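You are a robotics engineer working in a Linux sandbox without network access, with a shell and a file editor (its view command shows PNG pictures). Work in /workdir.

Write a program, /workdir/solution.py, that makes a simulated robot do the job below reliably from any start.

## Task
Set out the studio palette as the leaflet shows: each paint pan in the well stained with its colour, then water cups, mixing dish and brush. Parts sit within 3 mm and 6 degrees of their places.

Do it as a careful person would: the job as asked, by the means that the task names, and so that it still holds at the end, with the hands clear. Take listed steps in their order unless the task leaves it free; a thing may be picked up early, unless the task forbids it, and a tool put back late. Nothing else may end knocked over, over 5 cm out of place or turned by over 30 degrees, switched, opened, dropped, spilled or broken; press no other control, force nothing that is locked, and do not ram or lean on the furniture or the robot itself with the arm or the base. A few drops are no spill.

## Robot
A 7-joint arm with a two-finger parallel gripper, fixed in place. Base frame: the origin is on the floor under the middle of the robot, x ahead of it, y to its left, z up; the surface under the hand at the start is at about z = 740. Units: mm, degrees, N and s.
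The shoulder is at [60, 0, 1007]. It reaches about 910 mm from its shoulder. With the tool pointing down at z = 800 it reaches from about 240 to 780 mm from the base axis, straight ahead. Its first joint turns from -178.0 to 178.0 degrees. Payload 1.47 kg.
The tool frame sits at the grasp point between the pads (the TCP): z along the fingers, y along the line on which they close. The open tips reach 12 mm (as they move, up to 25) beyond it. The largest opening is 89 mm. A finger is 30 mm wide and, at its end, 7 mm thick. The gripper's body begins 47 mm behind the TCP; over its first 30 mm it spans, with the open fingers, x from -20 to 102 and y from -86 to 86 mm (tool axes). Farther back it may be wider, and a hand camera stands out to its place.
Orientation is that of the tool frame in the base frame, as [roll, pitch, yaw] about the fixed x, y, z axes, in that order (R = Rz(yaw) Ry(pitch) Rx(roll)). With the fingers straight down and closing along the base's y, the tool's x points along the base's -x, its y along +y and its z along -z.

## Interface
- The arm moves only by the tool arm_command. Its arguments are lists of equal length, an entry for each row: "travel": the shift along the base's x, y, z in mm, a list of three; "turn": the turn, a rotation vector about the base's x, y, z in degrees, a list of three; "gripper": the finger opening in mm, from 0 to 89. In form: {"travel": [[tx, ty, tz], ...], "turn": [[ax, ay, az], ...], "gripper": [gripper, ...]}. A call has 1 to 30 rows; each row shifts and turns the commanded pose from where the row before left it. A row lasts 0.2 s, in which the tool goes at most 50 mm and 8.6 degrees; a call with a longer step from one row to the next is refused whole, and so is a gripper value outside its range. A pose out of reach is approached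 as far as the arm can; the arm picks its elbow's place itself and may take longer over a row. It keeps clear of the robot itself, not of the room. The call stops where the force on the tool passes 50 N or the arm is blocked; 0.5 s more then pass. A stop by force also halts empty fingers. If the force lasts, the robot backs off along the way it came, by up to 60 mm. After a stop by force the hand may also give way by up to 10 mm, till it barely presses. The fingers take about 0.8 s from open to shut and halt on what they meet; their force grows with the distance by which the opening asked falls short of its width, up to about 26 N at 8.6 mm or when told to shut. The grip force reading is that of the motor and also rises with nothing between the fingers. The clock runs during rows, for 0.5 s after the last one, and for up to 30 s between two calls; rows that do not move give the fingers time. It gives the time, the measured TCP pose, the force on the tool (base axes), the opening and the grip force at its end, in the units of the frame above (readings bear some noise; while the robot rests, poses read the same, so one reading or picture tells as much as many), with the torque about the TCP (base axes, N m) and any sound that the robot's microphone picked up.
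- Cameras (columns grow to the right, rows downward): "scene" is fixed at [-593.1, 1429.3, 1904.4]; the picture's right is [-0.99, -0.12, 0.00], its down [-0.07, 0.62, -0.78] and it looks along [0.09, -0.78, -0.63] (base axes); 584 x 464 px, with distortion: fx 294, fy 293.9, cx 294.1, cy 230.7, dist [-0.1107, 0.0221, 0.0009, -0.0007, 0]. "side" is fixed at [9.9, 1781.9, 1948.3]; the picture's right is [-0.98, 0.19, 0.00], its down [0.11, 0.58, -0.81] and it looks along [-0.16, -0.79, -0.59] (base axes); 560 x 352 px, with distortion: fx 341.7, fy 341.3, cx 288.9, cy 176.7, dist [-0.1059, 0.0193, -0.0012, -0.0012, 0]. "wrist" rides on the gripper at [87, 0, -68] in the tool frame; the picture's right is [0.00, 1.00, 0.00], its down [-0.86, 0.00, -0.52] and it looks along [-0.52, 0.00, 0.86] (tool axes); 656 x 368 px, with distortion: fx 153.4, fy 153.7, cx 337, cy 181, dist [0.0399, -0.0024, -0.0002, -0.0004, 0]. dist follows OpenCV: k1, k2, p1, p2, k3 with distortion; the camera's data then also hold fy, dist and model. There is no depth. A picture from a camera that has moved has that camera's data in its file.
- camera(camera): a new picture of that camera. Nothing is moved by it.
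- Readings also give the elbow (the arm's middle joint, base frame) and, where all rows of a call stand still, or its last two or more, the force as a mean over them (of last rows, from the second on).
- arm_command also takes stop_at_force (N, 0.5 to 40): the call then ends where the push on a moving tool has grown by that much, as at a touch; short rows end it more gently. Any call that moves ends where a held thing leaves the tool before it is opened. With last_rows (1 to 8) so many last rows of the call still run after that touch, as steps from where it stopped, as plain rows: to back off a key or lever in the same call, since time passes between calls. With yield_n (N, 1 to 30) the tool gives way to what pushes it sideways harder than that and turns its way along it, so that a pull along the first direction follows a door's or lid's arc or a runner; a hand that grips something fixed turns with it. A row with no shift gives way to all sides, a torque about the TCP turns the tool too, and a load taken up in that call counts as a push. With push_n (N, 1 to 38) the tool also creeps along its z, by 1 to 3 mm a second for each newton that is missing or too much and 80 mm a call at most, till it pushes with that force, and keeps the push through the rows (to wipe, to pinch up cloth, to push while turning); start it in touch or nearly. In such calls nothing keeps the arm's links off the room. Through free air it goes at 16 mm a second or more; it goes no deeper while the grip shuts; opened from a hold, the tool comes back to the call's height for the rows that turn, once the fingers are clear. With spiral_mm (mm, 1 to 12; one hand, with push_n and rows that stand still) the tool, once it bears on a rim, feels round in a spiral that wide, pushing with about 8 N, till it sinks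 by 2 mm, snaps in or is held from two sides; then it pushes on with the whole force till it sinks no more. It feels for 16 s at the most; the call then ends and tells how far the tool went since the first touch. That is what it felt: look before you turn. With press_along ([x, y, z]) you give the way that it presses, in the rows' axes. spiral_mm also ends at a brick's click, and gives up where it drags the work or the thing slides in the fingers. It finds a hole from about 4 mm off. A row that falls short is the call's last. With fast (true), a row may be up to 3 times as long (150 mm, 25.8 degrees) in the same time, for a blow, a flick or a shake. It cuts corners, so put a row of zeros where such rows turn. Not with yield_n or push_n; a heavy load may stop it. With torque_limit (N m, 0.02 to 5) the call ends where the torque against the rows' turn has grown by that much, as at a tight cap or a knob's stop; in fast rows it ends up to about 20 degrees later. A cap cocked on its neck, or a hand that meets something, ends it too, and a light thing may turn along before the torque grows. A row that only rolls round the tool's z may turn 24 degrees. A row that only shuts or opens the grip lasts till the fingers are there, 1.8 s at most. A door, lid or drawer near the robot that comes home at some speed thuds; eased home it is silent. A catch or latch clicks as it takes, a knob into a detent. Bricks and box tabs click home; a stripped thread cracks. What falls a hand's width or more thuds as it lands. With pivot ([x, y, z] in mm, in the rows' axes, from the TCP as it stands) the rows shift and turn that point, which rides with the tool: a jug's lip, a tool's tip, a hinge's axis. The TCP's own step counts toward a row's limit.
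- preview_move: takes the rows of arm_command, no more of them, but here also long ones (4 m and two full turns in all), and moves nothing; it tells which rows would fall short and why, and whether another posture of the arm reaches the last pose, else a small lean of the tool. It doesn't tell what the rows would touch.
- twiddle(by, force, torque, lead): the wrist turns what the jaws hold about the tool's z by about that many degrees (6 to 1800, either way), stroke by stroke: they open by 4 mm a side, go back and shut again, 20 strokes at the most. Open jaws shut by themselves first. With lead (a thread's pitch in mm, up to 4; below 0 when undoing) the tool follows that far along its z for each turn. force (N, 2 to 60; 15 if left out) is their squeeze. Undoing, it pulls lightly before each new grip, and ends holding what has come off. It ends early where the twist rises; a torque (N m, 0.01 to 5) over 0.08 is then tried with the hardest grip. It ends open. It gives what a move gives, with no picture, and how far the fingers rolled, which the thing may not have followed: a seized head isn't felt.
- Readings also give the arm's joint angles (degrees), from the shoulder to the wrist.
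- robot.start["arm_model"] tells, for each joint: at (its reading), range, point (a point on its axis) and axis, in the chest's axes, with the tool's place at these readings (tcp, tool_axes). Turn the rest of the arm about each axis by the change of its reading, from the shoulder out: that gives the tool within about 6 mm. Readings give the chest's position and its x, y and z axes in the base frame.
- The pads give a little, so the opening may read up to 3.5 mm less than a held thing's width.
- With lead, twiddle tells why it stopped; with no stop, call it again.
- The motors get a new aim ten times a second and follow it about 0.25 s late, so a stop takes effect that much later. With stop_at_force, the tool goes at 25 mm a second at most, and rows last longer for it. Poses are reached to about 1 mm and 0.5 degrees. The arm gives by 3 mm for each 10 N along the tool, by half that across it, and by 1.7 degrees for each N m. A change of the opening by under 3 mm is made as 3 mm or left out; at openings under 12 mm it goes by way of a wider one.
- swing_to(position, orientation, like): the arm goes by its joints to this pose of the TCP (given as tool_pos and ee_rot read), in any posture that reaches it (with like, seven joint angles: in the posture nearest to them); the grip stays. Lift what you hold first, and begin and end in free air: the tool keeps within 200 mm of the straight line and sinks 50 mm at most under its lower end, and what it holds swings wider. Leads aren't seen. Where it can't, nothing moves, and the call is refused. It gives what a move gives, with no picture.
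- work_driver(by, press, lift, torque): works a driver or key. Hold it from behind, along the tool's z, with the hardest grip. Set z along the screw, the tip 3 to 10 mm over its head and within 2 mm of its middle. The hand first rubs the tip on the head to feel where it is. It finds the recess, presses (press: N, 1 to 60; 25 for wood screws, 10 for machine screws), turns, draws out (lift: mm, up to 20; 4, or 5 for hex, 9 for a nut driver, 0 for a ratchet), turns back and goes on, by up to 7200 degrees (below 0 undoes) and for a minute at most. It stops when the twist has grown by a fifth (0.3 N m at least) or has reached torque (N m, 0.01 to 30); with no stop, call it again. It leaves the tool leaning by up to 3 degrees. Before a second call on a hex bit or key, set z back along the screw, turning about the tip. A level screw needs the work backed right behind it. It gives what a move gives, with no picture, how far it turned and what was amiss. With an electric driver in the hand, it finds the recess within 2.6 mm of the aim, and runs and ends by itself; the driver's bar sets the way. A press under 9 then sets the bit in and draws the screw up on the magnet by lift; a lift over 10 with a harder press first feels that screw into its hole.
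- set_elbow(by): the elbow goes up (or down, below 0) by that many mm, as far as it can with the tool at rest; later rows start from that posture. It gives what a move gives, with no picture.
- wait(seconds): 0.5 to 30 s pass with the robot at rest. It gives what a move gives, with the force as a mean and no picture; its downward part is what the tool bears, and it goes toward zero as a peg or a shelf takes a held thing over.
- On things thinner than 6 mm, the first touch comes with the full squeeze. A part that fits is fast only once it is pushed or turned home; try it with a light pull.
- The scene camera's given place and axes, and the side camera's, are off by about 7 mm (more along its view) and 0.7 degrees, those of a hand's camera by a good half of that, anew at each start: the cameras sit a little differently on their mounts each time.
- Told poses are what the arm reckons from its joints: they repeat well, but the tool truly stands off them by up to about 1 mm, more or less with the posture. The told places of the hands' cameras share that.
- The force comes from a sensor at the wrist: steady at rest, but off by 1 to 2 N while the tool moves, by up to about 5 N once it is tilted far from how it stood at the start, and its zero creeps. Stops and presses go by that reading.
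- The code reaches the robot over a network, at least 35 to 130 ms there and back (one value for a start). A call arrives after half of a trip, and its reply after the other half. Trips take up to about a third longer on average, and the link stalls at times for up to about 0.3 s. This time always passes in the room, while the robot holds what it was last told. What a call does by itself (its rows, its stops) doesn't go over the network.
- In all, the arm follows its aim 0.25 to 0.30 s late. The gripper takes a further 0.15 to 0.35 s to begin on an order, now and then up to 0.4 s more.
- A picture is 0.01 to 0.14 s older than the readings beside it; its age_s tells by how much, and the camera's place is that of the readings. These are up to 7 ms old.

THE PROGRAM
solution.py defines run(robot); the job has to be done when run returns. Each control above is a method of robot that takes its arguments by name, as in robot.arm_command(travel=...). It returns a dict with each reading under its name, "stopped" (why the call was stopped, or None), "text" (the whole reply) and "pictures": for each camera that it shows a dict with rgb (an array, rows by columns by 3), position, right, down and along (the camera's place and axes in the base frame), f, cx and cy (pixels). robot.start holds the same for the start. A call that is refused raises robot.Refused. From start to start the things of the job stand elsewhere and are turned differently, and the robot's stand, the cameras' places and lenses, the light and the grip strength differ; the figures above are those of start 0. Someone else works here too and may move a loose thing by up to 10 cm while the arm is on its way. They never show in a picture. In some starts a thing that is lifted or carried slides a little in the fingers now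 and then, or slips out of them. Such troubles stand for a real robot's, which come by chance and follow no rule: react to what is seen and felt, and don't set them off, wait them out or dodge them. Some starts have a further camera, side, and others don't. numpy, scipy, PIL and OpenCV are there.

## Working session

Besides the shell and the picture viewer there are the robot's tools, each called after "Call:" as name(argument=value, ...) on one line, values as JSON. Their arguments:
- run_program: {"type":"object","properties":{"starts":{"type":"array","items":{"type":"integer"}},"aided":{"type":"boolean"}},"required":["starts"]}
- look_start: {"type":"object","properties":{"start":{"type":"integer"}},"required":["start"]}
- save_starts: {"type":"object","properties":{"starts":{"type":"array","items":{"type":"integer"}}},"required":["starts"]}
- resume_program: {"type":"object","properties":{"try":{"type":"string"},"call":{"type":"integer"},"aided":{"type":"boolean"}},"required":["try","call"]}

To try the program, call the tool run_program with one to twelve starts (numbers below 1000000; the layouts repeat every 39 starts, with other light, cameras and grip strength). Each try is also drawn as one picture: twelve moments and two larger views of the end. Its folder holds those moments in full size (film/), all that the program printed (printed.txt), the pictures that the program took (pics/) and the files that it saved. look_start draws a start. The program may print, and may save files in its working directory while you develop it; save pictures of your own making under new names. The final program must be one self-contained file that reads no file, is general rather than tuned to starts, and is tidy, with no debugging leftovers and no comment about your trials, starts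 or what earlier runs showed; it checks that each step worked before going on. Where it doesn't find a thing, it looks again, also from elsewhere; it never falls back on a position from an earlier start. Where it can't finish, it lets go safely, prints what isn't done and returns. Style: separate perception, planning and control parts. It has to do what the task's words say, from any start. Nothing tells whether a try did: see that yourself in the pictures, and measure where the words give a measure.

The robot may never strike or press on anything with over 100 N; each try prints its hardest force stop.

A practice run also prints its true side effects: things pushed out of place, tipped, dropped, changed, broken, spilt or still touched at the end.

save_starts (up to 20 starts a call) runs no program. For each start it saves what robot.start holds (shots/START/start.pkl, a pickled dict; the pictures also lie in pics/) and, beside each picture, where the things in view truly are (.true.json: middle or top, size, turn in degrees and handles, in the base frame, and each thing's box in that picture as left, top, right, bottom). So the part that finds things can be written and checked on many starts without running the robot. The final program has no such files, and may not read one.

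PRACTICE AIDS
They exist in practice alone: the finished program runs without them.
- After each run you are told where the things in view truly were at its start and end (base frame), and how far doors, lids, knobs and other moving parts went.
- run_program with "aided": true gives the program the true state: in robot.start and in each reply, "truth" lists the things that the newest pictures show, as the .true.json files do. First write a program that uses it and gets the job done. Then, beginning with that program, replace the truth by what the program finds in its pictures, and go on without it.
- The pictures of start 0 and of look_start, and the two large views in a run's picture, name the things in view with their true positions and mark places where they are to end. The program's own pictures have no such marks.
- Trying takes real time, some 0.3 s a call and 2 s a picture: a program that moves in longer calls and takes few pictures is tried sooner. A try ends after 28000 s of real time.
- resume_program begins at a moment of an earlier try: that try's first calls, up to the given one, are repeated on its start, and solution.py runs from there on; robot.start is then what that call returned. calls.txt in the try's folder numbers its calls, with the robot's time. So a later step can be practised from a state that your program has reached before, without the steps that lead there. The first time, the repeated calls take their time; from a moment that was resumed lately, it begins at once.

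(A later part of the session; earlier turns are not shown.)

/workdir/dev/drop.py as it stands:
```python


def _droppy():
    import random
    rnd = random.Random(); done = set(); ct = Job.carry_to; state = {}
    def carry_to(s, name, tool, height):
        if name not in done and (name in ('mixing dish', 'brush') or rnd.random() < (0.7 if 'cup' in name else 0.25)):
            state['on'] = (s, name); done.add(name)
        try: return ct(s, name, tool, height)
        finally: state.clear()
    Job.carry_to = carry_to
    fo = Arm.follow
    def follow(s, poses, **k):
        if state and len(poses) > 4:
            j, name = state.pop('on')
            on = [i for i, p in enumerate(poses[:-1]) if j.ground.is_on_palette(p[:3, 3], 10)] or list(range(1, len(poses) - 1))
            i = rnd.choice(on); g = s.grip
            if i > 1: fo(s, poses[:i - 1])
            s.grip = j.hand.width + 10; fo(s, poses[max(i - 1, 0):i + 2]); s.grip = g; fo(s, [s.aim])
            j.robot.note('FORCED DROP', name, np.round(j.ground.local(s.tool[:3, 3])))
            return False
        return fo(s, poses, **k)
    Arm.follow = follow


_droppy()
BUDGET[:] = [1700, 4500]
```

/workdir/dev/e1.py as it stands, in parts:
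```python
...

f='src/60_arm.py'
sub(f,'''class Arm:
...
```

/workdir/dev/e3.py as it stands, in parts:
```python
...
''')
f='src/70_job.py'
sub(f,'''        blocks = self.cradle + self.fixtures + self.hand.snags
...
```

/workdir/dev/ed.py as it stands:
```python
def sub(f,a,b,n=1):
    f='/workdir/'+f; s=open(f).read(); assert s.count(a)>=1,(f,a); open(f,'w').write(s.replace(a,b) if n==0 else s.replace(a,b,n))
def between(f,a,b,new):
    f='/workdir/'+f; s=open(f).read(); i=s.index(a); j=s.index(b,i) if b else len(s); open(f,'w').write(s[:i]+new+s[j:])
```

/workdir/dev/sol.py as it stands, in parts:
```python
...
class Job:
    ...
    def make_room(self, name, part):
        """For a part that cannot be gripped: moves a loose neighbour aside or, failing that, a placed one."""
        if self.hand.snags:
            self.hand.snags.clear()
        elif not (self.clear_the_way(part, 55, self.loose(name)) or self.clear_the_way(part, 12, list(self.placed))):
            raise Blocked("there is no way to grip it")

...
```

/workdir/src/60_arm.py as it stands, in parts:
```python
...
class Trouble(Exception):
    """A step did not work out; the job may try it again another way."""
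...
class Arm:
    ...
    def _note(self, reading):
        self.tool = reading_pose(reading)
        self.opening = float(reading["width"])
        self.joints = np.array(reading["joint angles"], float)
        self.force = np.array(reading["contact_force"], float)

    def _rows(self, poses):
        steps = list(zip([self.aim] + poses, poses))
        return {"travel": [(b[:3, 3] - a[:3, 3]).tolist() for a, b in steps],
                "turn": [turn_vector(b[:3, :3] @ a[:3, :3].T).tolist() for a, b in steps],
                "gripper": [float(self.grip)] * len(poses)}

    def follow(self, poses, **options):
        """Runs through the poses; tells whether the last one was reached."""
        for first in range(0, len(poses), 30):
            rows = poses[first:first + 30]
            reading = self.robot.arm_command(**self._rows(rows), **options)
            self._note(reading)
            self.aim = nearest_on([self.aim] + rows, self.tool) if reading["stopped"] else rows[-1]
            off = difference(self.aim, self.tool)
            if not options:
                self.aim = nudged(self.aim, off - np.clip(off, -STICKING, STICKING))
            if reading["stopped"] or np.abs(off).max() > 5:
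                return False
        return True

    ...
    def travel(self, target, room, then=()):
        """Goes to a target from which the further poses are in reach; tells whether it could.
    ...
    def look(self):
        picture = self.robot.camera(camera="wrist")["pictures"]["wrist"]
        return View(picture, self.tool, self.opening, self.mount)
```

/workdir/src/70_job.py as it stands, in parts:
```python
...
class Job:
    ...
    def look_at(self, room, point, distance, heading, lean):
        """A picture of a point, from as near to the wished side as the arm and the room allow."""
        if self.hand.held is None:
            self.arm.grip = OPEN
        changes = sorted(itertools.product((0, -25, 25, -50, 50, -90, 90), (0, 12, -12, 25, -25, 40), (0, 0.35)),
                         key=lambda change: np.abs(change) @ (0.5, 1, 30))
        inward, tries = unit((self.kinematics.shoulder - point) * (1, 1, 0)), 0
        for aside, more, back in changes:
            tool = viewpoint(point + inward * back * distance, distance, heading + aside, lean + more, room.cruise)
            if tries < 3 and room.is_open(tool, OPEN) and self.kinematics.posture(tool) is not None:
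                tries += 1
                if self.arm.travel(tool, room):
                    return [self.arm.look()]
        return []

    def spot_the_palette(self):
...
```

```bash
cd /workdir; cat src/50_grips.py
```

```text
# =============================================================================
# Planning: room, grips and places
# =============================================================================

# How much wider than a part the fingers open round it: as a rule, and where room is short.
SLACK, SNUG = 9.0, 5.0


class Room:
    """What the hand has to keep clear of: the ground and the parts that lie about."""

    def __init__(self, ground, parts=(), blocks=(), headroom=0.0):
        self.ground = ground
        self.cruise = max([ground.palette[2, 3] + 38 + headroom,
                           *(piece[:, 2].max() + 10 for part in parts for piece in part.pieces())])
        self.hub = ground.palette[:3, 3] + Z * 100
        self.heights = np.maximum(ground.floor, ground.tall)
        for points in [*blocks, *(piece for part in parts for piece in part.pieces())]:
            block = ground.paint(np.full_like(self.heights, TABLE_LEVEL), points, ground.local(points)[:, 2].max())
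            np.maximum(self.heights, block, self.heights)
        self.snug, self.tight, self.wide = (
            cv2.dilate(self.heights, cv2.getStructuringElement(cv2.MORPH_ELLIPSE, (n, n))) for n in (3, 5, 13))

    def clearance(self, tool, opening, heights):
        points = carry(tool, hand_points(round(opening)))
        return float((points[:, 2] - self.ground.height(points, heights)).min())

    def is_open(self, tool, opening):
        return self.clearance(tool, opening, self.wide) > 6

    def risk(self, tool, width, way, slack=SLACK):
        """How close the hand comes to things when it leaves a grip along a way; inf if it touches."""
        heights, least = (self.tight, 1.2) if slack == SLACK else (self.snug, 0.7)
        for where, opening in ((tool, width + slack), (tool, width), (shifted(tool, way * 12), width + slack)):
            if self.clearance(where, opening, heights) < least:
                return np.inf
        return float(np.clip((1.2 - self.clearance(tool, width + slack, self.wide)) / 3, 0, 1.5))

    def pulled_in(self, tool):
        """A pose brought forward from the tall things, so that the hand can turn freely."""
        excess = max(0.0, self.ground.local(tool[:3, 3])[1] - 20)
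        return shifted(tool, -excess * self.ground.frame[:3, 1])

    def free_spots(self, radius):
        """Points of the mat with nothing within a radius, and how much room each has."""
        free = cv2.distanceTransform((self.heights == MAT_LEVEL).astype(np.uint8), cv2.DIST_L2, 5)
        spots = level_grid(self.ground.frame, self.ground.mat_low, self.ground.mat_high, MAT_LEVEL, 15)
        spots = spots.reshape(-1, 3)
        space = self.ground.height(spots, free) - self.ground.frame[2, 3]
        enough = space >= min(radius, space.max())
        return spots[enough], space[enough]


# For each kind: middles of grips along its z, and how far past them the fingertips may reach, with costs.
GRIPS = {"pan": ((0.0,), ((3.0, 0.0), (-1.0, 0.3), (-5.0, 0.7))),
         "cup": ((0.0,), ((6.0, 0.0), (-2.0, 0.1), (2.5, 0.8))),
         "dish": ((8.0,), ((3.5, 0.0), (1.0, 0.4), (-1.5, 0.8))),
         "brush": ((0.0, -22.0, 22.0, -44.0), ((6.0, 0.0), (3.5, 0.4), (1.5, 1.5)))}
# The tilt from which each kind of part, let go, surely falls on its foot.
RIGHTING = {"pan": 31.0, "cup": 21.0, "dish": 1.0, "brush": 1.0}

Plan = collections.namedtuple("Plan", "cost grip width slack release home")
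# A grip that failed: where the fingertips were bound for, their line of closing and the height at which they stopped.
Snag = collections.namedtuple("Snag", "aim closing height")


def levelled(part):
    """A part's pose; a round one is turned about its axis till its y is level."""
    if not part.shape.is_round or part.tilt < 2:
        return part.pose
    return part.pose @ pose(rotation=turn(Z * bearing(-part.pose[2, :3])))


def pad_area(shape, grip, width):
    """About how much of a pad (in square mm) bears on a box."""
    pad = level_grid(pose(rotation=turn(X * 90)), (-10.5, 0), (11, 15), 0, 1.0) + Z * (tip_reach(width) - 14.5)
    return (np.abs(carry(grip, pad)) < shape.half).all(-1).sum()


def grips(part, cramped=False):
    """Ways to hold a part: cost, the tool's pose in the part's frame and the width held.

    Where it is cramped, it may also be held off its middle or by its very top.
    """
    shape, kind = part.shape, part.shape.kind
    if shape.is_round:
        closings = [(way, 2 * shape.half[0]) for way in ring(1, 0, 24)[0]]
    else:
        widths = list(zip((X, Y, Z), PAN_SIZE)) if kind == "pan" else [(X, TAB_SIZE[0])]
        closings = [(side * way, width) for way, width in widths for side in (-1, 1)]
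    middles, depths = GRIPS[kind]
    offsets = (0.0,)
    if cramped and kind == "pan":
        offsets, depths = (0.0, -7.0, 7.0, -14.0, 14.0), (*depths, (-2.7, 0.8), (-9.0, 1.2))
    elif cramped and kind == "cup":
        middles = (0.0, -7.0, 7.0, -13.0, 13.0)
    elif cramped and kind == "brush":
        middles, depths = (0.0, *range(-66, 67, 12)), (*depths, (2.5, 0.9), (0.6, 2.5))
    for (closing, width), pitch in itertools.product(closings, range(-180, 180, 15)):
        along = turn(closing * pitch) @ (X if closing[2] else -Z)
        axes = np.array([np.cross(closing, along), closing, along]).T
        lean = angle_between(part.pose[:3, :3] @ along, -Z)
        if lean > 62 or abs(part.pose[2, :3] @ closing) > 0.7:
            continue
        for middle, (depth, cost), offset in itertools.product(middles, depths, offsets):
            grip = pose(Z * middle + along * (depth - tip_reach(width)) + axes[:, 0] * offset, axes)
            if kind == "pan":
                holds = pad_area(shape, grip, width) > (70 if cramped else 140)
            elif kind == "dish":
                holds = lowest_point(grip, width) > shape.rings[0, 0, 2] + 0.7
            else:
                holds = depth > 0 or abs(along[2]) > 0.7
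            if holds:
                yield cost + (lean / 25) ** 2 + width / 60 + abs(middle - middles[0] + offset) / 12, grip, width


def cheapest(options):
    """Those options that are possible, by their cost, which each has as its first entry."""
    return sorted((option for option in options if option[0] < np.inf), key=lambda option: option[0])


class Planner:
    """Chooses how to grip a part and where to take it."""

    def __init__(self, kinematics, room, snags=()):
        self.kinematics, self.room, self.snags = kinematics, room, snags

    def _awkwardness(self, tool):
        return (abs(self.kinematics.spin(tool)) / 150) ** 4

    def _in_reach(self, tool, **wrist):
        poses = tool, backed(tool, 35), shifted(tool, Z * 50)
        return all(self.kinematics.posture(t, **wrist) is not None for t in poses)

    def homings(self, name, grip, width):
        """The hand's poses that put a part in its place, with their costs."""
        palette = self.room.ground.palette
        for angle in range(0, 360, 15 if SHAPES[name].is_round else 180):
            home = HOMES[name] @ pose(rotation=turn(Z * angle))
            tool = palette @ home @ grip
            lean = angle_between(tool[:3, 2], -Z)
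            if lean < 31:
                outward = unit(home[:3, 3] * (1, 1, 0)) @ (home @ grip)[:3, 0]
                yield ((lean / 20) ** 2 + self._awkwardness(tool) + 0.3 * outward
                       + self.room.risk(tool, width, Z)), tool, home

    def _set_down_spots(self, part):
        spots, space = self.room.free_spots(part.shape.radius + 22)
        reach = np.linalg.norm((spots - self.kinematics.shoulder)[:, :2], axis=1)
        cost = (np.abs(reach - 480) / 80) ** 2 - np.minimum(space, 70) / 15 \
            + np.linalg.norm(spots - part.centre, axis=1) / 250
        chosen = []
        for spot in spots[np.argsort(cost)]:
            if len(chosen) < 3 and all(np.linalg.norm(spot - other) > 60 for other in chosen):
                chosen.append(spot)
        return chosen

    def set_downs(self, part, grip, width, spots=None):
        """The hand's poses that leave a part on the mat the right way up, or nearer to it."""
        shape, held = part.shape, inverse(grip)
        leans = []
        for lean in range(-20, 61, 5):
            tilt = angle_between(hand_axes(0, lean) @ held[:3, 2], Z)
            off = abs(tilt - 90) if shape is BRUSH else tilt
            if off <= RIGHTING[shape.kind] + 0.1:
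                leans.append((off / 20 + (lean / 45) ** 2, lean))
            elif part.tilt > 135 and 80 < tilt < 106:
                leans.append((3 + abs(tilt - 90) / 20 + (lean / 45) ** 2 + width / -20, lean))
        for rank, spot in enumerate(spots or self._set_down_spots(part)):
            for (cost, lean), aside in itertools.product(sorted(leans)[:3], (0, -40, 40, -65, 65, -90, 90)):
                rotation = hand_axes(self.kinematics.azimuth(spot) + aside, lean) @ held[:3, :3]
                yield self._on_the_mat(shape, spot, rotation, grip, width, cost + rank / 3 + abs(aside) / 100)

    def shifts(self, part, grip, width, spots=None):
        """The hand's poses that leave a part as it lies, but where there is room and an easy reach."""
        for rank, spot in enumerate(spots or self._set_down_spots(part)):
            for aside in (0, -40, 40):
                angle = self.kinematics.azimuth(spot) - self.kinematics.azimuth(part.centre) + aside
                rotation = turn(Z * angle) @ part.pose[:3, :3]
                yield self._on_the_mat(part.shape, spot, rotation, grip, width, rank / 3 + abs(aside) / 100)

    def _on_the_mat(self, shape, spot, rotation, grip, width, cost):
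        tool = pose(spot - Z * (shape.skin @ rotation[2]).min(), rotation) @ grip
        return cost + self.room.risk(tool, width, -tool[:3, 2]), tool, None

    def _would_snag(self, tool, width):
        aim = carry(tool, Z * tip_reach(width))
        return any(np.linalg.norm((aim - snag.aim)[:2]) < 5.5 and abs(tool[:3, 1] @ snag.closing) > 0.9
                   and lowest_point(tool, width) < snag.height + 1 for snag in self.snags)

    def _picks(self, part, slack):
        """The grips that there is room for, the best first. Less is known of the ground far from the palette."""
        picks = []
        for cost, grip, width in grips(part, slack < SLACK):
            tool = part.pose @ grip
            cost += self.room.risk(tool, width, -tool[:3, 2], slack)
            if cost < np.inf and not self._would_snag(tool, width):
                outward = unit(part.centre - self.room.hub)[:2] @ (carry(tool, Z * tip_reach(width)) - part.centre)[:2]
                picks.append((cost + self._awkwardness(tool) + outward / 50, grip, width))
        return cheapest(picks)

    def _best_plans(self, part, picks, slack, ends):
        """The few best plans that join a grip to one of its ends."""
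        plans, tried = [], 0
        for cost, grip, width in picks:
            options = cheapest(ends(grip, width))
            if options and self._in_reach(part.pose @ grip, bend=-90):
                cost += 0 if self._in_reach(part.pose @ grip) else 2
                reached = (end for end in options if self._in_reach(end[1]))
                plans += [Plan(cost + more, grip, width, slack, tool, home)
                          for more, tool, home in itertools.islice(reached, 1)]
                tried += 1
            if tried >= 12:
                break
        return cheapest(plans)[:4]

    def plans(self, name, part, aside=False):
        """Ways to take a part home, the best first, and then ways to set it down for a new grip."""
        spots = self._set_down_spots(part)
        for slack in (SLACK, SNUG):
            picks = self._picks(part, slack)
            for ends in (lambda grip, width: self.homings(name, grip, width),
                         lambda grip, width: self.set_downs(part, grip, width, spots),
                         lambda grip, width: self.shifts(part, grip, width, spots))[aside:]:
                yield from self._best_plans(part, picks, slack, ends)
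```

```bash
cd /workdir/dev; python3 - <<'E'
from ed import *
sub('src/70_job.py', '''                tries += 1
                if self.arm.travel(tool, room):
                    return [self.arm.look()]
''', '''                tries += 1
                with contextlib.suppress(Trouble):
                    if self.arm.travel(tool, room):
                        return [self.arm.look()]
''')
sub('src/60_arm.py', '''            reading = self.robot.arm_command(**self._rows(rows), **options)
            self._note(reading)
''', '''            try:
                reading = self.robot.arm_command(**self._rows(rows), **options)
            except self.robot.Refused as refusal:
                raise Trouble("a move was refused") from refusal
            self._note(reading)
''')
E
cd ..; dev/build.sh log.py trace.py drop.py; python3 -c "import ast;ast.parse(open('solution.py').read())"; cat dev/trace.py | head -5
```

```text
_run = run
```

Call:
run_program(starts=[42,43,45,97,54,56,58,71])

```text
start 42: the program ran to its end; ended at 2267 s after 1700 calls; force stops 0; side effects: none; picture: runs/026_start42/film.png
truly, at the start (base frame, mm): green paint pan middle [564.0, 233.0, 759.0], turned 66.0 degrees; teal paint pan middle [461.0, 126.0, 759.0], turned -52.0 degrees; blue paint pan middle [515.0, 103.0, 759.0], turned -76.0 degrees; black paint pan middle [156.0, 495.0, 759.0], turned -159.0 degrees; grey paint pan middle [590.0, 92.0, 754.0], turned -19.0 degrees; brown paint pan middle [108.0, 448.0, 759.0], turned 36.0 degrees; purple paint pan middle [262.0, 265.0, 759.0], turned -100.0 degrees; pink paint pan middle [67.0, 531.0, 759.0], turned 64.0 degrees; red paint pan middle [650.0, 358.0, 759.0], turned -163.0 degrees; orange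 paint pan middle [297.0, 185.0, 753.0], turned 44.0 degrees; gold paint pan middle [624.0, 166.0, 759.0], turned 10.0 degrees; yellow paint pan middle [91.0, 636.0, 759.0], turned -136.0 degrees; beige paint pan middle [136.0, 556.0, 759.0], turned -54.0 degrees; white paint pan middle [523.0, 276.0, 759.0], turned -36.0 degrees; mixing dish middle [180.0, 660.0, 766.0], turned 150.0 degrees; small water cup middle [708.0, 208.0, 763.0], turned -147.0 degrees
truly, at the end (base frame, mm): green paint pan middle [351.0, 522.0, 765.0], turned -45.0 degrees; teal paint pan middle [383.0, 490.0, 765.0], turned -45.0 degrees; blue paint pan middle [415.0, 457.0, 765.0], turned 135.0 degrees; black paint pan middle [447.0, 424.0, 765.0], turned 135.0 degrees; grey paint pan middle [480.0, 392.0, 765.0], turned 135.0 degrees; brown paint pan middle [466.0, 336.0, 765.0], turned 45.0 degrees; purple paint pan middle [433.0, 303.0, 765.0], turned 45.0 degrees; pink paint pan middle [378.0, 291.0, 765.0], turned -45.0 degrees; red paint pan middle [345.0, 322.0, 765.0], turned 135.0 degrees; orange paint pan middle [313.0, 355.0, 765.0], turned -45.0 degrees; gold paint pan middle [280.0, 388.0, 765.0], turned -45.0 degrees; yellow paint pan middle [248.0, 420.0, 765.0], turned 135.0 degrees; beige paint pan middle [262.0, 477.0, 765.0], turned -135.0 degrees; white paint pan middle [294.0, 509.0, 765.0], turned 45.0 degrees; mixing dish middle [343.0, 427.0, 772.0], turned 135.0 degrees; small water cup middle [393.0, 344.0, 774.0], turned 170.0 degrees
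s.n > BUDGET[0] or time.time() - s.t0 > BUDGET[1]: raise RuntimeError('dev budget')
                                                          ^^^^^^^^^^^^^^^^^^^^^^^^^^^^^^^^
RuntimeError: dev budget

2975s #1701 put_home:grey the arm was stopped on its way #107; put_home:black the arm was stopped on its way #155; put_home:teal the arm was stopped on its way #259; put_home:white the arm was stopped on its way #358; put_home:yellow the arm was stopped on its way #481; take:yellow the part is not in the fingers #503; set_down:orange the arm was stopped on its way #597; put_home:first cup the arm was stopped

start 43: the program ran to its end; ended at 2299 s after 1700 calls; force stops 0; side effects: pal black on the floor; picture: runs/026_start43/film.png
truly, at the start (base frame, mm): green paint pan middle [383.0, -359.0, 754.0], turned -41.0 degrees; teal paint pan middle [478.0, -338.0, 759.0], turned 69.0 degrees; blue paint pan middle [435.0, -267.0, 759.0], turned 133.0 degrees; black paint pan middle [240.0, 201.0, 753.0], turned -14.0 degrees; grey paint pan middle [324.0, -253.0, 759.0], turned -177.0 degrees; brown paint pan middle [294.0, 268.0, 759.0], turned -177.0 degrees; purple paint pan middle [596.0, 196.0, 759.0], turned 107.0 degrees; pink paint pan middle [603.0, 304.0, 759.0], turned 63.0 degrees; red paint pan middle [571.0, -308.0, 759.0], turned 127.0 degrees; orange paint pan middle [281.0, -28.0, 759.0], turned -164.0 degrees; gold paint pan middle [498.0, -238.0, 759.0], turned -1.0 degrees; yellow paint pan middle [457.0, 421.0, 748.0], turned -91.0 degrees; beige paint pan middle [390.0, 297.0, 759.0], turned -99.0 degrees; white paint pan middle [394.0, -165.0, 759.0], turned 44.0 degrees; mixing dish middle [500.0, 295.0, 766.0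], turned -86.0 degrees; small water cup middle [657.0, -150.0, 759.0], turned 86.0 degrees
truly, at the end (base frame, mm): green paint pan middle [517.0, 122.0, 765.0], turned -89.0 degrees; teal paint pan middle [517.0, 76.0, 765.0], turned 90.0 degrees; blue paint pan middle [517.0, 30.0, 765.0], turned 90.0 degrees; black paint pan middle [-89.0, 764.0, 13.0], turned -111.0 degrees; grey paint pan middle [517.0, -62.0, 765.0], turned -90.0 degrees; brown paint pan middle [468.0, -92.0, 765.0], turned -180.0 degrees; purple paint pan middle [422.0, -91.0, 765.0], turned 180.0 degrees; pink paint pan middle [373.0, -62.0, 765.0], turned 90.0 degrees; red paint pan middle [373.0, -15.0, 765.0], turned 90.0 degrees; orange paint pan middle [373.0, 30.0, 765.0], turned -90.0 degrees; gold paint pan middle [373.0, 77.0, 765.0], turned 90.0 degrees; yellow paint pan middle [373.0, 123.0, 765.0], turned 90.0 degrees; beige paint pan middle [422.0, 152.0, 765.0], turned 179.0 degrees; white paint pan middle [468.0, 152.0, 765.0], turned 0.0 degrees; mixing dish middle [445.0, 60.0, 772.0], turned -90.0 degrees; small water cup middle [469.0, -34.0, 774.0], turned -78.0 degrees
s.n > BUDGET[0] or time.time() - s.t0 > BUDGET[1]: raise RuntimeError('dev budget')
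                                                          ^^^^^^^^^^^^^^^^^^^^^^^^^^^^^^^^
RuntimeError: dev budget

4109s #1701 set_down:black the arm was stopped on its way #129; survey missing ['black'] #219; survey missing ['black'] #279; bring_home:black it was not found #279; put_home:blue the arm was stopped on its way #296; set_down:blue the arm was stopped on its way #354; put_home:beige the arm was stopped on its way #524; put_home:purple the arm was stopped on its way #581; set_down:brush the arm was stopped on i

start 45: the program ran to its end; ended at 1108 s after 898 calls; force stops 0; side effects: none; picture: runs/026_start45/film.png
truly, at the start (base frame, mm): green paint pan middle [627.0, 117.0, 748.0], turned 128.0 degrees; teal paint pan middle [666.0, 163.0, 754.0], turned 74.0 degrees; blue paint pan middle [569.0, 100.0, 759.0], turned -97.0 degrees; black paint pan middle [146.0, 406.0, 753.0], turned -7.0 degrees; grey paint pan middle [592.0, 237.0, 759.0], turned 153.0 degrees; brown paint pan middle [16.0, 539.0, 753.0], turned 42.0 degrees; purple paint pan middle [354.0, 682.0, 759.0], turned -113.0 degrees; pink paint pan middle [304.0, 751.0, 759.0], turned -113.0 degrees; red paint pan middle [537.0, 286.0, 759.0], turned -83.0 degrees; orange paint pan middle [437.0, 219.0, 759.0], turned 153.0 degrees; gold paint pan middle [675.0, 299.0, 759.0], turned 36.0 degrees; yellow paint pan middle [116.0, 653.0, 759.0], turned 179.0 degrees; beige paint pan middle [172.0, 592.0, 759.0], turned -54.0 degrees; white paint pan middle [634.0, 439.0, 759.0], turned 124.0 degrees; mixing dish middle [251.0, 668.0, 766.0], turned -41.0 degrees; small water cup middle [361.0, 240.0, 768.0], turned -90.0 degrees
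truly, at the end (base frame, mm): green paint pan middle [386.0, 558.0, 765.0], turned 135.0 degrees; teal paint pan middle [417.0, 525.0, 765.0], turned -45.0 degrees; blue paint pan middle [450.0, 493.0, 765.0], turned -45.0 degrees; black paint pan middle [483.0, 461.0, 765.0], turned 135.0 degrees; grey paint pan middle [515.0, 428.0, 765.0], turned -45.0 degrees; brown paint pan middle [502.0, 373.0, 765.0], turned -135.0 degrees; purple paint pan middle [470.0, 340.0, 765.0], turned -135.0 degrees; pink paint pan middle [414.0, 326.0, 765.0], turned 135.0 degrees; red paint pan middle [381.0, 359.0, 765.0], turned -45.0 degrees; orange paint pan middle [349.0, 391.0, 765.0], turned -45.0 degrees; gold paint pan middle [316.0, 423.0, 765.0], turned 135.0 degrees; yellow paint pan middle [284.0, 456.0, 765.0], turned 135.0 degrees; beige paint pan middle [297.0, 513.0, 765.0], turned -135.0 degrees; white paint pan middle [330.0, 545.0, 765.0], turned -135.0 degrees; mixing dish middle [379.0, 463.0, 772.0], turned -45.0 degrees; small water cup middle [461.0, 414.0, 774.0], turned -15.0 degrees
The palette is set out.
1762s #898 put_home:green the arm was stopped on its way #239; put_home:mixing dish the arm was stopped on its way #688; put_home:brush the arm was stopped on its way #748; cleared 12 #791; cleared 12 #816; slid brush [-0.5 -0.1  4.2] p2.3 #832; slid brush [-0.5 -0.1  4.2] p2.3 #834

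start 97: the program ran to its end; ended at 2208 s after 1700 calls; force stops 0; side effects: none; picture: runs/026_start97/film.png
truly, at the start (base frame, mm): green paint pan middle [437.0, -356.0, 748.0], turned 98.0 degrees; teal paint pan middle [385.0, -267.0, 759.0], turned -179.0 degrees; blue paint pan middle [499.0, -218.0, 759.0], turned 88.0 degrees; black paint pan middle [609.0, 174.0, 759.0], turned 65.0 degrees; grey paint pan middle [328.0, -355.0, 754.0], turned 169.0 degrees; brown paint pan middle [306.0, 294.0, 759.0], turned -117.0 degrees; purple paint pan middle [588.0, 273.0, 759.0], turned -171.0 degrees; pink paint pan middle [316.0, 410.0, 755.0], turned 63.0 degrees; red paint pan middle [270.0, -167.0, 759.0], turned -164.0 degrees; orange paint pan middle [289.0, -230.0, 759.0], turned 10.0 degrees; gold paint pan middle [489.0, -287.0, 759.0], turned -69.0 degrees; yellow paint pan middle [438.0, 411.0, 755.0], turned 180.0 degrees; beige paint pan middle [376.0, 340.0, 759.0], turned 116.0 degrees; white paint pan middle [323.0, -171.0, 759.0], turned 4.0 degrees; mixing dish middle [500.0, 295.0, 766.0], turned -86.0 degrees; small water cup middle [658.0, -311.0, 759.0], turned 88.0 degrees
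truly, at the end (base frame, mm): green paint pan middle [517.0, 122.0, 765.0], turned 90.0 degrees; teal paint pan middle [518.0, 76.0, 765.0], turned 90.0 degrees; blue paint pan middle [517.0, 30.0, 765.0], turned -90.0 degrees; black paint pan middle [518.0, -16.0, 765.0], turned 90.0 degrees; grey paint pan middle [517.0, -62.0, 765.0], turned 90.0 degrees; brown paint pan middle [468.0, -91.0, 765.0], turned 180.0 degrees; purple paint pan middle [422.0, -91.0, 765.0], turned 180.0 degrees; pink paint pan middle [373.0, -62.0, 765.0], turned 90.0 degrees; red paint pan middle [374.0, -15.0, 765.0], turned -90.0 degrees; orange paint pan middle [374.0, 30.0, 765.0], turned 90.0 degrees; gold paint pan middle [373.0, 76.0, 765.0], turned -90.0 degrees; yellow paint pan middle [373.0, 122.0, 765.0], turned 90.0 degrees; beige paint pan middle [422.0, 153.0, 765.0], turned 0.0 degrees; white paint pan middle [468.0, 152.0, 765.0], turned 0.0 degrees; mixing dish middle [445.0, 60.0, 772.0], turned -90.0 degrees; small water cup middle [470.0, -34.0, 774.0], turned 161.0 degrees
s.n > BUDGET[0] or time.time() - s.t0 > BUDGET[1]: raise RuntimeError('dev budget')
                                                          ^^^^^^^^^^^^^^^^^^^^^^^^^^^^^^^^
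RuntimeError: dev budget

2976s #1701 put_home:grey the arm was stopped on its way #112; short 3.4 black #211; put_home:blue the arm was stopped on its way #232; pick:green the part has moved #338; unseated white #401; put_home:beige the arm was stopped on its way #424; short 3.3 beige #461; put_home:gold the arm was stopped on its way #553; pick:pink the part has moved #652; put_home:pink the arm was stopped on its way #687; set_down

start 54: the program ran to its end; ended at 2393 s after 1700 calls; force stops 0; side effects: none; picture: runs/026_start54/film.png
truly, at the start (base frame, mm): green paint pan middle [484.0, 181.0, 759.0], turned -177.0 degrees; teal paint pan middle [567.0, 133.0, 748.0], turned -35.0 degrees; blue paint pan middle [558.0, 206.0, 759.0], turned -47.0 degrees; black paint pan middle [171.0, 391.0, 754.0], turned 50.0 degrees; grey paint pan middle [641.0, 235.0, 759.0], turned 151.0 degrees; brown paint pan middle [16.0, 539.0, 753.0], turned 46.0 degrees; purple paint pan middle [301.0, 730.0, 759.0], turned -143.0 degrees; pink paint pan middle [170.0, 581.0, 759.0], turned -107.0 degrees; red paint pan middle [305.0, 303.0, 759.0], turned 152.0 degrees; orange paint pan middle [429.0, 209.0, 759.0], turned 49.0 degrees; gold paint pan middle [577.0, 267.0, 759.0], turned -126.0 degrees; yellow paint pan middle [73.0, 742.0, 753.0], turned 173.0 degrees; beige paint pan middle [110.0, 680.0, 759.0], turned -60.0 degrees; white paint pan middle [511.0, 353.0, 759.0], turned 51.0 degrees; mixing dish middle [216.0, 704.0, 766.0], turned -41.0 degrees; small water cup middle [555.0, 400.0, 768.0], turned -55.0 degrees
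truly, at the end (base frame, mm): green paint pan middle [350.0, 591.0, 765.0], turned 134.0 degrees; teal paint pan middle [382.0, 558.0, 765.0], turned -46.0 degrees; blue paint pan middle [414.0, 525.0, 765.0], turned 134.0 degrees; black paint pan middle [446.0, 493.0, 765.0], turned -46.0 degrees; grey paint pan middle [478.0, 460.0, 765.0], turned -46.0 degrees; brown paint pan middle [464.0, 404.0, 765.0], turned -136.0 degrees; purple paint pan middle [431.0, 371.0, 765.0], turned -136.0 degrees; pink paint pan middle [375.0, 359.0, 765.0], turned 134.0 degrees; red paint pan middle [343.0, 391.0, 765.0], turned -46.0 degrees; orange paint pan middle [311.0, 424.0, 765.0], turned 134.0 degrees; gold paint pan middle [279.0, 458.0, 765.0], turned -46.0 degrees; yellow paint pan middle [246.0, 491.0, 765.0], turned 134.0 degrees; beige paint pan middle [261.0, 546.0, 765.0], turned -136.0 degrees; white paint pan middle [294.0, 578.0, 765.0], turned 44.0 degrees; mixing dish middle [216.0, 704.0, 766.0], turned -41.0 degrees; small water cup middle [-177.0, -528.0, 19.0], turned 22.0 degrees
s.n > BUDGET[0] or time.time() - s.t0 > BUDGET[1]: raise RuntimeError('dev budget')
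                                                          ^^^^^^^^^^^^^^^^^^^^^^^^^^^^^^^^
RuntimeError: dev budget

3338s #1701 take:black the fingers met something #146; survey missing [] #203; put_home:blue the arm was stopped on its way #242; put_home:teal the arm was stopped on its way #340; put_home:green the arm was stopped on its way #437; set_down:brown the arm was stopped on its way #582; set_down:yellow the arm was stopped on its way #645; put_home:gold the arm was stopped on its way #749; put_home:red the arm wa

start 56: the program ran to its end; ended at 2290 s after 1700 calls; force stops 0; side effects: none; picture: runs/026_start56/film.png
truly, at the start (base frame, mm): green paint pan middle [657.0, 166.0, 756.0], turned 78.0 degrees; teal paint pan middle [450.0, 105.0, 759.0], turned -114.0 degrees; blue paint pan middle [560.0, 51.0, 753.0], turned 128.0 degrees; black paint pan middle [2.0, 538.0, 759.0], turned -171.0 degrees; grey paint pan middle [521.0, 16.0, 754.0], turned -154.0 degrees; brown paint pan middle [267.0, 586.0, 759.0], turned -46.0 degrees; purple paint pan middle [197.0, 518.0, 759.0], turned 154.0 degrees; pink paint pan middle [88.0, 429.0, 759.0], turned -47.0 degrees; red paint pan middle [304.0, 150.0, 759.0], turned 156.0 degrees; orange paint pan middle [401.0, 131.0, 759.0], turned -56.0 degrees; gold paint pan middle [529.0, 171.0, 759.0], turned 14.0 degrees; yellow paint pan middle [57.0, 565.0, 759.0], turned -49.0 degrees; beige paint pan middle [110.0, 511.0, 759.0], turned -87.0 degrees; white paint pan middle [544.0, 411.0, 755.0], turned -45.0 degrees; mixing dish middle [141.0, 641.0, 766.0], turned 70.0 degrees; small water cup middle [682.0, 224.0, 768.0], turned 134.0 degrees
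truly, at the end (base frame, mm): green paint pan middle [315.0, 487.0, 765.0], turned -45.0 degrees; teal paint pan middle [347.0, 455.0, 765.0], turned -45.0 degrees; blue paint pan middle [380.0, 423.0, 765.0], turned -45.0 degrees; black paint pan middle [413.0, 390.0, 765.0], turned -45.0 degrees; grey paint pan middle [445.0, 357.0, 765.0], turned -45.0 degrees; brown paint pan middle [431.0, 302.0, 765.0], turned -135.0 degrees; purple paint pan middle [399.0, 269.0, 765.0], turned -135.0 degrees; pink paint pan middle [343.0, 255.0, 765.0], turned -45.0 degrees; red paint pan middle [311.0, 288.0, 765.0], turned 135.0 degrees; orange paint pan middle [279.0, 320.0, 765.0], turned -45.0 degrees; gold paint pan middle [246.0, 353.0, 765.0], turned -45.0 degrees; yellow paint pan middle [213.0, 386.0, 765.0], turned -45.0 degrees; beige paint pan middle [226.0, 441.0, 765.0], turned -135.0 degrees; white paint pan middle [259.0, 474.0, 765.0], turned -135.0 degrees; mixing dish middle [185.0, 645.0, 766.0], turned -11.0 degrees; small water cup middle [100.0, 475.0, 768.0], turned -158.0 degrees
s.n > BUDGET[0] or time.time() - s.t0 > BUDGET[1]: raise RuntimeError('dev budget')
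                                                          ^^^^^^^^^^^^^^^^^^^^^^^^^^^^^^^^
RuntimeError: dev budget

3509s #1701 survey missing ['second cup'] #142; survey missing [] #199; put_home:green the arm was stopped on its way #332; put_home:pink the arm was stopped on its way #588; put_home:first cup the arm was stopped on its way #684; put_home:second cup the arm was stopped on its way #773; set_down:second cup something lies on that spot #776; set_down:second cup something lies on that spot #779; set_down:second

start 58: the program ran to its end; ended at 1181 s after 924 calls; force stops 0; side effects: none; picture: runs/026_start58/film.png
truly, at the start (base frame, mm): green paint pan middle [437.0, -356.0, 748.0], turned 98.0 degrees; teal paint pan middle [385.0, -267.0, 759.0], turned -179.0 degrees; blue paint pan middle [499.0, -218.0, 759.0], turned 88.0 degrees; black paint pan middle [609.0, 174.0, 759.0], turned 65.0 degrees; grey paint pan middle [328.0, -355.0, 754.0], turned 169.0 degrees; brown paint pan middle [306.0, 294.0, 759.0], turned -117.0 degrees; purple paint pan middle [588.0, 273.0, 759.0], turned -171.0 degrees; pink paint pan middle [316.0, 410.0, 755.0], turned 63.0 degrees; red paint pan middle [270.0, -167.0, 759.0], turned -164.0 degrees; orange paint pan middle [289.0, -230.0, 759.0], turned 10.0 degrees; gold paint pan middle [489.0, -287.0, 759.0], turned -69.0 degrees; yellow paint pan middle [438.0, 411.0, 755.0], turned 180.0 degrees; beige paint pan middle [376.0, 340.0, 759.0], turned 116.0 degrees; white paint pan middle [323.0, -171.0, 759.0], turned 4.0 degrees; mixing dish middle [500.0, 295.0, 766.0], turned -86.0 degrees; small water cup middle [658.0, -311.0, 759.0], turned 88.0 degrees
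truly, at the end (base frame, mm): green paint pan middle [517.0, 122.0, 765.0], turned 90.0 degrees; teal paint pan middle [517.0, 76.0, 765.0], turned 90.0 degrees; blue paint pan middle [517.0, 31.0, 765.0], turned -90.0 degrees; black paint pan middle [517.0, -15.0, 765.0], turned 90.0 degrees; grey paint pan middle [516.0, -62.0, 765.0], turned -90.0 degrees; brown paint pan middle [468.0, -91.0, 765.0], turned 180.0 degrees; purple paint pan middle [422.0, -91.0, 765.0], turned 180.0 degrees; pink paint pan middle [373.0, -62.0, 765.0], turned 90.0 degrees; red paint pan middle [373.0, -16.0, 765.0], turned 90.0 degrees; orange paint pan middle [373.0, 30.0, 765.0], turned 90.0 degrees; gold paint pan middle [373.0, 76.0, 765.0], turned -90.0 degrees; yellow paint pan middle [373.0, 123.0, 765.0], turned 90.0 degrees; beige paint pan middle [422.0, 153.0, 765.0], turned 0.0 degrees; white paint pan middle [468.0, 152.0, 765.0], turned 0.0 degrees; mixing dish middle [445.0, 60.0, 772.0], turned -90.0 degrees; small water cup middle [420.0, -33.0, 774.0], turned 120.0 degrees
The palette is set out.
1923s #924 put_home:black the arm was stopped on its way #132; put_home:teal the arm was stopped on its way #233; put_home:red the arm was stopped on its way #490; set_down:first cup the arm was stopped on its way #619; set_down:second cup the arm was stopped on its way #726; jiggled -0.8 #763; put_home:mixing dish the arm was stopped on its way #796; put_home:brush the arm was stopped on its way #864

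start 71: the program ran to its end; ended at 2243 s after 1700 calls; force stops 0; side effects: none; picture: runs/026_start71/film.png
truly, at the start (base frame, mm): green paint pan middle [642.0, 247.0, 759.0], turned 78.0 degrees; teal paint pan middle [595.0, 182.0, 759.0], turned 95.0 degrees; blue paint pan middle [674.0, 162.0, 753.0], turned -42.0 degrees; black paint pan middle [388.0, 598.0, 759.0], turned 36.0 degrees; grey paint pan middle [505.0, 82.0, 759.0], turned -46.0 degrees; brown paint pan middle [16.0, 512.0, 759.0], turned 146.0 degrees; purple paint pan middle [139.0, 347.0, 753.0], turned 40.0 degrees; pink paint pan middle [165.0, 498.0, 759.0], turned 136.0 degrees; red paint pan middle [500.0, 260.0, 759.0], turned 123.0 degrees; orange paint pan middle [396.0, 140.0, 759.0], turned 35.0 degrees; gold paint pan middle [589.0, 76.0, 753.0], turned 118.0 degrees; yellow paint pan middle [49.0, 627.0, 755.0], turned -136.0 degrees; beige paint pan middle [113.0, 557.0, 759.0], turned -53.0 degrees; white paint pan middle [574.0, 413.0, 759.0], turned 21.0 degrees; mixing dish middle [186.0, 630.0, 766.0], turned -49.0 degrees; small water cup middle [619.0, 348.0, 768.0], turned -42.0 degrees
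truly, at the end (base frame, mm): green paint pan middle [349.0, 518.0, 765.0], turned -46.0 degrees; teal paint pan middle [382.0, 484.0, 765.0], turned -46.0 degrees; blue paint pan middle [413.0, 451.0, 765.0], turned 134.0 degrees; black paint pan middle [446.0, 419.0, 765.0], turned -46.0 degrees; grey paint pan middle [478.0, 386.0, 765.0], turned 134.0 degrees; brown paint pan middle [464.0, 330.0, 765.0], turned 44.0 degrees; purple paint pan middle [431.0, 298.0, 765.0], turned -136.0 degrees; pink paint pan middle [375.0, 285.0, 765.0], turned 134.0 degrees; red paint pan middle [343.0, 318.0, 765.0], turned 134.0 degrees; orange paint pan middle [311.0, 351.0, 765.0], turned 134.0 degrees; gold paint pan middle [278.0, 384.0, 765.0], turned 134.0 degrees; yellow paint pan middle [246.0, 417.0, 765.0], turned -46.0 degrees; beige paint pan middle [260.0, 473.0, 765.0], turned -136.0 degrees; white paint pan middle [293.0, 505.0, 765.0], turned 44.0 degrees; mixing dish middle [342.0, 422.0, 772.0], turned -46.0 degrees; small water cup middle [390.0, 339.0, 774.0], turned -154.0 degrees
s.n > BUDGET[0] or time.time() - s.t0 > BUDGET[1]: raise RuntimeError('dev budget')
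                                                          ^^^^^^^^^^^^^^^^^^^^^^^^^^^^^^^^
RuntimeError: dev budget

3268s #1701 take:green the part is not in the fingers #207; set_down:purple the arm was stopped on its way #312; set_down:purple the arm was stopped on its way #351; put_home:yellow the arm was stopped on its way #457; put_home:first cup the arm was stopped on its way #680; survey missing [] #888; jiggled -0.0 #907; set_down:second cup the arm was stopped on its way #931; put_home:mixing dish the arm was stop
```

```bash
cd /workdir; for s in 42 43 97 54 56 71; do echo "== $s"; grep EVENTS runs/026_start$s/log.txt | sed 's/the arm was stopped on its way/DROP/g; s/put_home://g; s/there is no way to grip it/NOGRIP/g; s/bring_home://g; s/the fingers met something/MET/g; s/survey missing/sv/g' | cut -c1-1500; done
```

```text
== 42
EVENTS grey DROP #107; black DROP #155; staged black #195; teal DROP #259; staged teal #299; white DROP #358; yellow DROP #481; take:yellow the part is not in the fingers #503; staged orange #573; set_down:orange DROP #597; staged orange #628; first cup DROP #724; take:first cup the part is not in the fingers #838; staged first cup #930; second cup DROP #987; sv [] #1151; staged first cup #1179; cleared 12 #1179; staged second cup #1201; staged second cup #1223; jiggled 0.6 #1242; mixing dish DROP #1297; slid mixing dish [-0.4  0.1  4.3] p-0.6 #1334; slid mixing dish [-0.3  0.1  4.3] p-0.5 #1336; brush DROP #1371; take:brush the part is not in the fingers #1401; take:brush the part is not in the fingers #1422; take:brush MET #1437; sv [] #1482; take:brush the part is not in the fingers #1515; take:brush the part is not in the fingers #1530; take:brush the part is not in the fingers #1545; take:brush the part is not in the fingers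 #1560; take:brush the part is not in the fingers #1575; take:brush the part is not in the fingers #1590; take:brush the part is not in the fingers #1605; take:brush the part is not in the fingers #1632; take:brush the part is not in the fingers #1647; take:brush the part is not in the fingers #1662; take:brush the part is not in the fingers #1677; take:brush the part is not in the fingers #1692
== 43
EVENTS set_down:black DROP #129; sv ['black'] #219; sv ['black'] #279; black it was not found #279; blue DROP #296; staged blue #336; set_down:blue DROP #354; staged blue #394; staged blue #416; beige DROP #524; purple DROP #581; set_down:brush DROP #622; staged brush #665; cleared 12 #665; brown DROP #704; set_down:orange DROP #807; sv ['black'] #965; sv ['black'] #1026; black it was not found #1026; first cup DROP #1043; sv ['black'] #1252; staged first cup #1275; staged first cup #1297; set_down:second cup DROP #1338; pick:second cup the part has moved #1362; pick:second cup the part has moved #1376; pick:second cup the part has moved #1388; pick:second cup the part has moved #1404; pick:second cup the part has moved #1416; pick:second cup the part has moved #1428; sv ['black'] #1548; sv ['black'] #1593; black it was not found #1593; mixing dish DROP #1610; sv ['black'] #1676
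== 97
EVENTS grey DROP #112; staged grey #152; short 3.4 black #211; blue DROP #232; staged blue #263; staged blue #285; pick:green the part has moved #338; staged green #357; unseated white #401; beige DROP #424; short 3.3 beige #461; gold DROP #553; pick:pink the part has moved #652; pink DROP #687; set_down:first cup DROP #762; sv ['second cup'] #1000; staged first cup #1023; staged first cup #1045; sv ['second cup'] #1208; sv ['second cup'] #1335; second cup it was not found #1335; sv ['second cup'] #1491; sv ['second cup'] #1628; second cup it was not found #1628; mixing dish DROP #1645
== 54
EVENTS staged black #128; take:black MET #146; sv [] #203; blue DROP #242; staged blue #282; staged teal #323; teal DROP #340; staged teal #380; green DROP #437; staged purple #540; set_down:brown DROP #582; set_down:yellow DROP #645; staged yellow #688; staged yellow #710; gold DROP #749; red DROP #828; set_down:red DROP #870; staged red #901; first cup a move was refused #973; staged first cup #1023; short 11.6 first cup #1047; short 11.6 first cup #1051; short 11.4 first cup #1055; jiggled 10.3 #1056; first cup the part does not go in #1057; set_down:first cup DROP #1059; sv ['second cup'] #1318; sv ['second cup'] #1477; sv ['second cup'] #1595; second cup it was not found #1595
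== 56
EVENTS sv ['second cup'] #142; sv [] #199; staged blue #268; green DROP #332; staged white #394; pink DROP #588; staged pink #619; first cup DROP #684; staged first cup #734; second cup DROP #773; set_down:second cup something lies on that spot #776; set_down:second cup something lies on that spot #779; set_down:second cup something lies on that spot #782; second cup NOGRIP #792; sv [] #843; second cup NOGRIP #849; sv [] #902; second cup NOGRIP #908; second cup NOGRIP #914; second cup NOGRIP #920; second cup NOGRIP #926; second cup NOGRIP #932; second cup NOGRIP #938; second cup NOGRIP #944; second cup NOGRIP #950; second cup NOGRIP #956; second cup NOGRIP #974; sv [] #1025; second cup NOGRIP #1031; sv [] #1082; second cup NOGRIP #1088; second cup NOGRIP #1094; second cup NOGRIP #1100; second cup NOGRIP #1106; second cup NOGRIP #1112; second cup NOGRIP #1118; second cup NOGRIP #1124; second cup NOGRIP #1130; second cup NOGRIP #1136; second cup NOGRIP #1142; take:mixing dish MET #1154; sv [] #1207; mixing dish DROP #1224; second cup NOGRIP #1288; sv [] #1339; second cup NOGRIP #1345; sv [] #1396; second cup NOGRIP #1402; second cup NOGRIP #1408; second cup NOGRIP #1414; second cup NOGRIP #1420; second cup NOGRIP #1426; second cup NOGRIP #1432; second cup NOGRIP #1438; second cup NOGRIP #1444; second cup NOGRIP #1450; second cup NOGRIP #1456; brush DROP #1473; staged blue #1522; cleared 12 #1522; staged mixing dish #1547; cleared 12 #1547; second cup NOGRIP #1609; sv [] #1660; 
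== 71
EVENTS staged blue #150; take:green the part is not in the fingers #207; set_down:purple DROP #312; set_down:purple DROP #351; staged yellow #440; yellow DROP #457; staged yellow #497; staged yellow #519; staged gold #563; first cup DROP #680; sv [] #888; jiggled -0.0 #907; set_down:second cup DROP #931; mixing dish DROP #1003; brush DROP #1040; set_down:blue DROP #1087; staged black #1115; cleared 12 #1115; staged teal #1146; cleared 12 #1146; set_down:grey DROP #1168; staged grey #1223; cleared 55 #1223; brush NOGRIP #1229; sv [] #1274; brush NOGRIP #1288; sv [] #1333; brush NOGRIP #1339; brush NOGRIP #1345; brush NOGRIP #1351; brush NOGRIP #1357; black DROP #1426; short 6.6 blue #1470; short 6.8 blue #1474; short 6.8 blue #1478; jiggled 6.5 #1479; blue the part does not go in #1480; staged blue #1486; brush NOGRIP #1544; sv [] #1589; brush NOGRIP #1595; sv [] #1640; brush NOGRIP #1646; brush NOGRIP #1652; brush NOGRIP #1658; brush NOGRIP #1664; brush NOGRIP #1670; brush NOGRIP #1676; brush NOGRIP #1682; brush NOGRIP #1688; brush NOGRIP #1694; brush NOGRIP #1700
```

```bash
cd /workdir; for r in runs/017* runs/019* runs/021* runs/022*; do grep -H -i "leaves\|left the\|slip" $r/log.txt | sed 's/runs\///; s/\/log.txt//' | cut -c1-120 ; done | head -40; echo; grep -n -B6 -A6 "REFUSED" runs/026_start54/log.txt | cut -c1-260
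```

```text
017_start28:  #212 521s arm_c 11  [349.7, 592.6, 805.4] [-180.0, -0.1, -44.9] F [0.2, 0.3, -0.1] w 25.5 0.2 q [82, 51, -
017_start28:  #515 1069s arm_c 12  [560.7, 485.3, 820.7] [-179.9, -0.1, 45.2] F [0.1, 0.3, -0.5] w 26.3 0.1 q [38, 58, 1
017_start35:  #427 994s arm_c 19  [373.6, -16.0, 806.3] [179.8, -0.1, -0.1] F [-0.4, 0.1, 0.4] w 14.1 0.0 q [28, -14, -3
017_start35:  #552 1220s arm_c 10  [455.1, -79.7, 845.5] [179.8, 0.0, 18.5] F [-0.3, 0.1, -0.6] w 25.6 0.1 q [76, -23, -
019_start36:  #350 928s arm_c 18  [381.2, 276.6, 835.5] [-179.9, -0.3, 24.4] F [-0.5, -0.2, 0.3] w 14.4 0.0 q [-40, 21, 
019_start58:  #416 1169s arm_c 15  [391.8, 212.1, 839.4] [174.1, 4.5, 26.7] F [-0.2, -0.2, 0.1] w 14.0 0.1 q [-50, 12, 8
019_start58:  #766 1800s arm_c 3  [428.3, 253.4, 816.0] [-179.8, -0.2, 1.7] F [0.1, 0.0, 0.0] w 0.0 16.4 q [12, 10, 22, 
021_start122:  #108 620s arm_c 9  [430.8, 366.7, 836.9] [-179.0, -2.3, 130.4] F [-0.4, 0.5, 0.1] w 26.0 0.0 q [10, 24, 3
021_start133:  #306 955s arm_c 17  [115.7, 544.8, 843.1] [158.7, -22.2, 78.8] F [-0.1, -0.3, -0.2] w 25.9 0.0 q [79, 18,
022_start164:  #275 806s arm_c 13  [227.0, 582.2, 824.2] [-179.8, 0.1, 45.1] F [0.7, 0.1, -0.2] w 26.0 0.0 q [56, 37, 23
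022_start164:  #434 999s arm_c 13  [562.0, 270.0, 836.0] [179.9, 11.7, -2.4] F [0.6, 0.4, -0.2] w 26.0 0.0 q [30, 35, -4
022_start170:  #274 885s arm_c 14  [421.8, 103.1, 815.8] [-180.0, 0.1, -0.3] F [0.1, 0.5, 0.3] w 25.5 0.1 q [-80, 17, 94
022_start170:  #478 1165s arm_c 17  [411.1, -299.6, 844.1] [-157.7, -18.2, -122.1] F [-0.1, 0.3, 0.1] w 25.5 0.1 q [7, 2

1596-  #969 2199s arm_c 1  [555.3, 399.7, 795.0] [-179.9, -0.2, 45.3] F [-0.5, -0.9, 0.7] w 37.2 27.5 q [4, 57, 51, 81, -46, 64, 17] mean force: [-0.46, -0.91, 0.41]
1597-  #970 2200s arm_c 3  [554.8, 399.1, 814.7] [-179.8, -0.1, 45.3] F [-0.2, -1.2, -0.3] w 37.2 28.2 q [4, 56, 53, 80, -46, 67, 17] 
1598-<<<< take None [0.1, 0.0, 26.4]
1599-<<< pick <plan 0.5 w38+9 tz[0.0, 0.0, -1.0] home> 
1600->>> put_home [first cup <plan 0.5 w38+9 tz[0.0, 0.0, -1.0] home>] #970 2200s
1601-  #972 2202s arm_c 7  [511.2, 415.7, 845.3] [-179.9, -0.1, 70.5] F [-0.5, -1.0, 0.2] w 25.9 0.2 q [1, 52, 60, 86, -47, 69, -2] stopped in row 5: the held thing left the tool; the commanded pose is now the measured one
1602:  #973 arm_command REFUSED row 1 steps farther than a row can; nothing moved
1603-!!! put_home TROUBLE a move was refused
1604-!! bring_home TROUBLE a move was refused
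1605->> free_the_hand [first cup] #973 2202s
1606-  #974 2203s arm_c 1  [511.4, 415.7, 845.5] [-179.9, -0.1, 70.5] F [-0.4, -1.0, 0.3] w 46.8 0.0 q [1, 52, 60, 86, -47, 69, -2] mean force: [-0.43, -1.05, 0.11]
1607-  #975 2203s arm_c 3  [511.1, 415.9, 857.4] [-179.9, -0.1, 70.5] F [-0.1, -1.1, -0.1] w 46.8 0.1 q [1, 51, 60, 86, -46, 70, -2] 
1608-  #976 2204s arm_c 1  [511.1, 414.9, 879.4] [-179.9, -0.1, 70.4] F [-0.1, -1.3, 0.0] w 46.8 0.0 q [1, 50, 61, 85, -44, 72, -3] 
```

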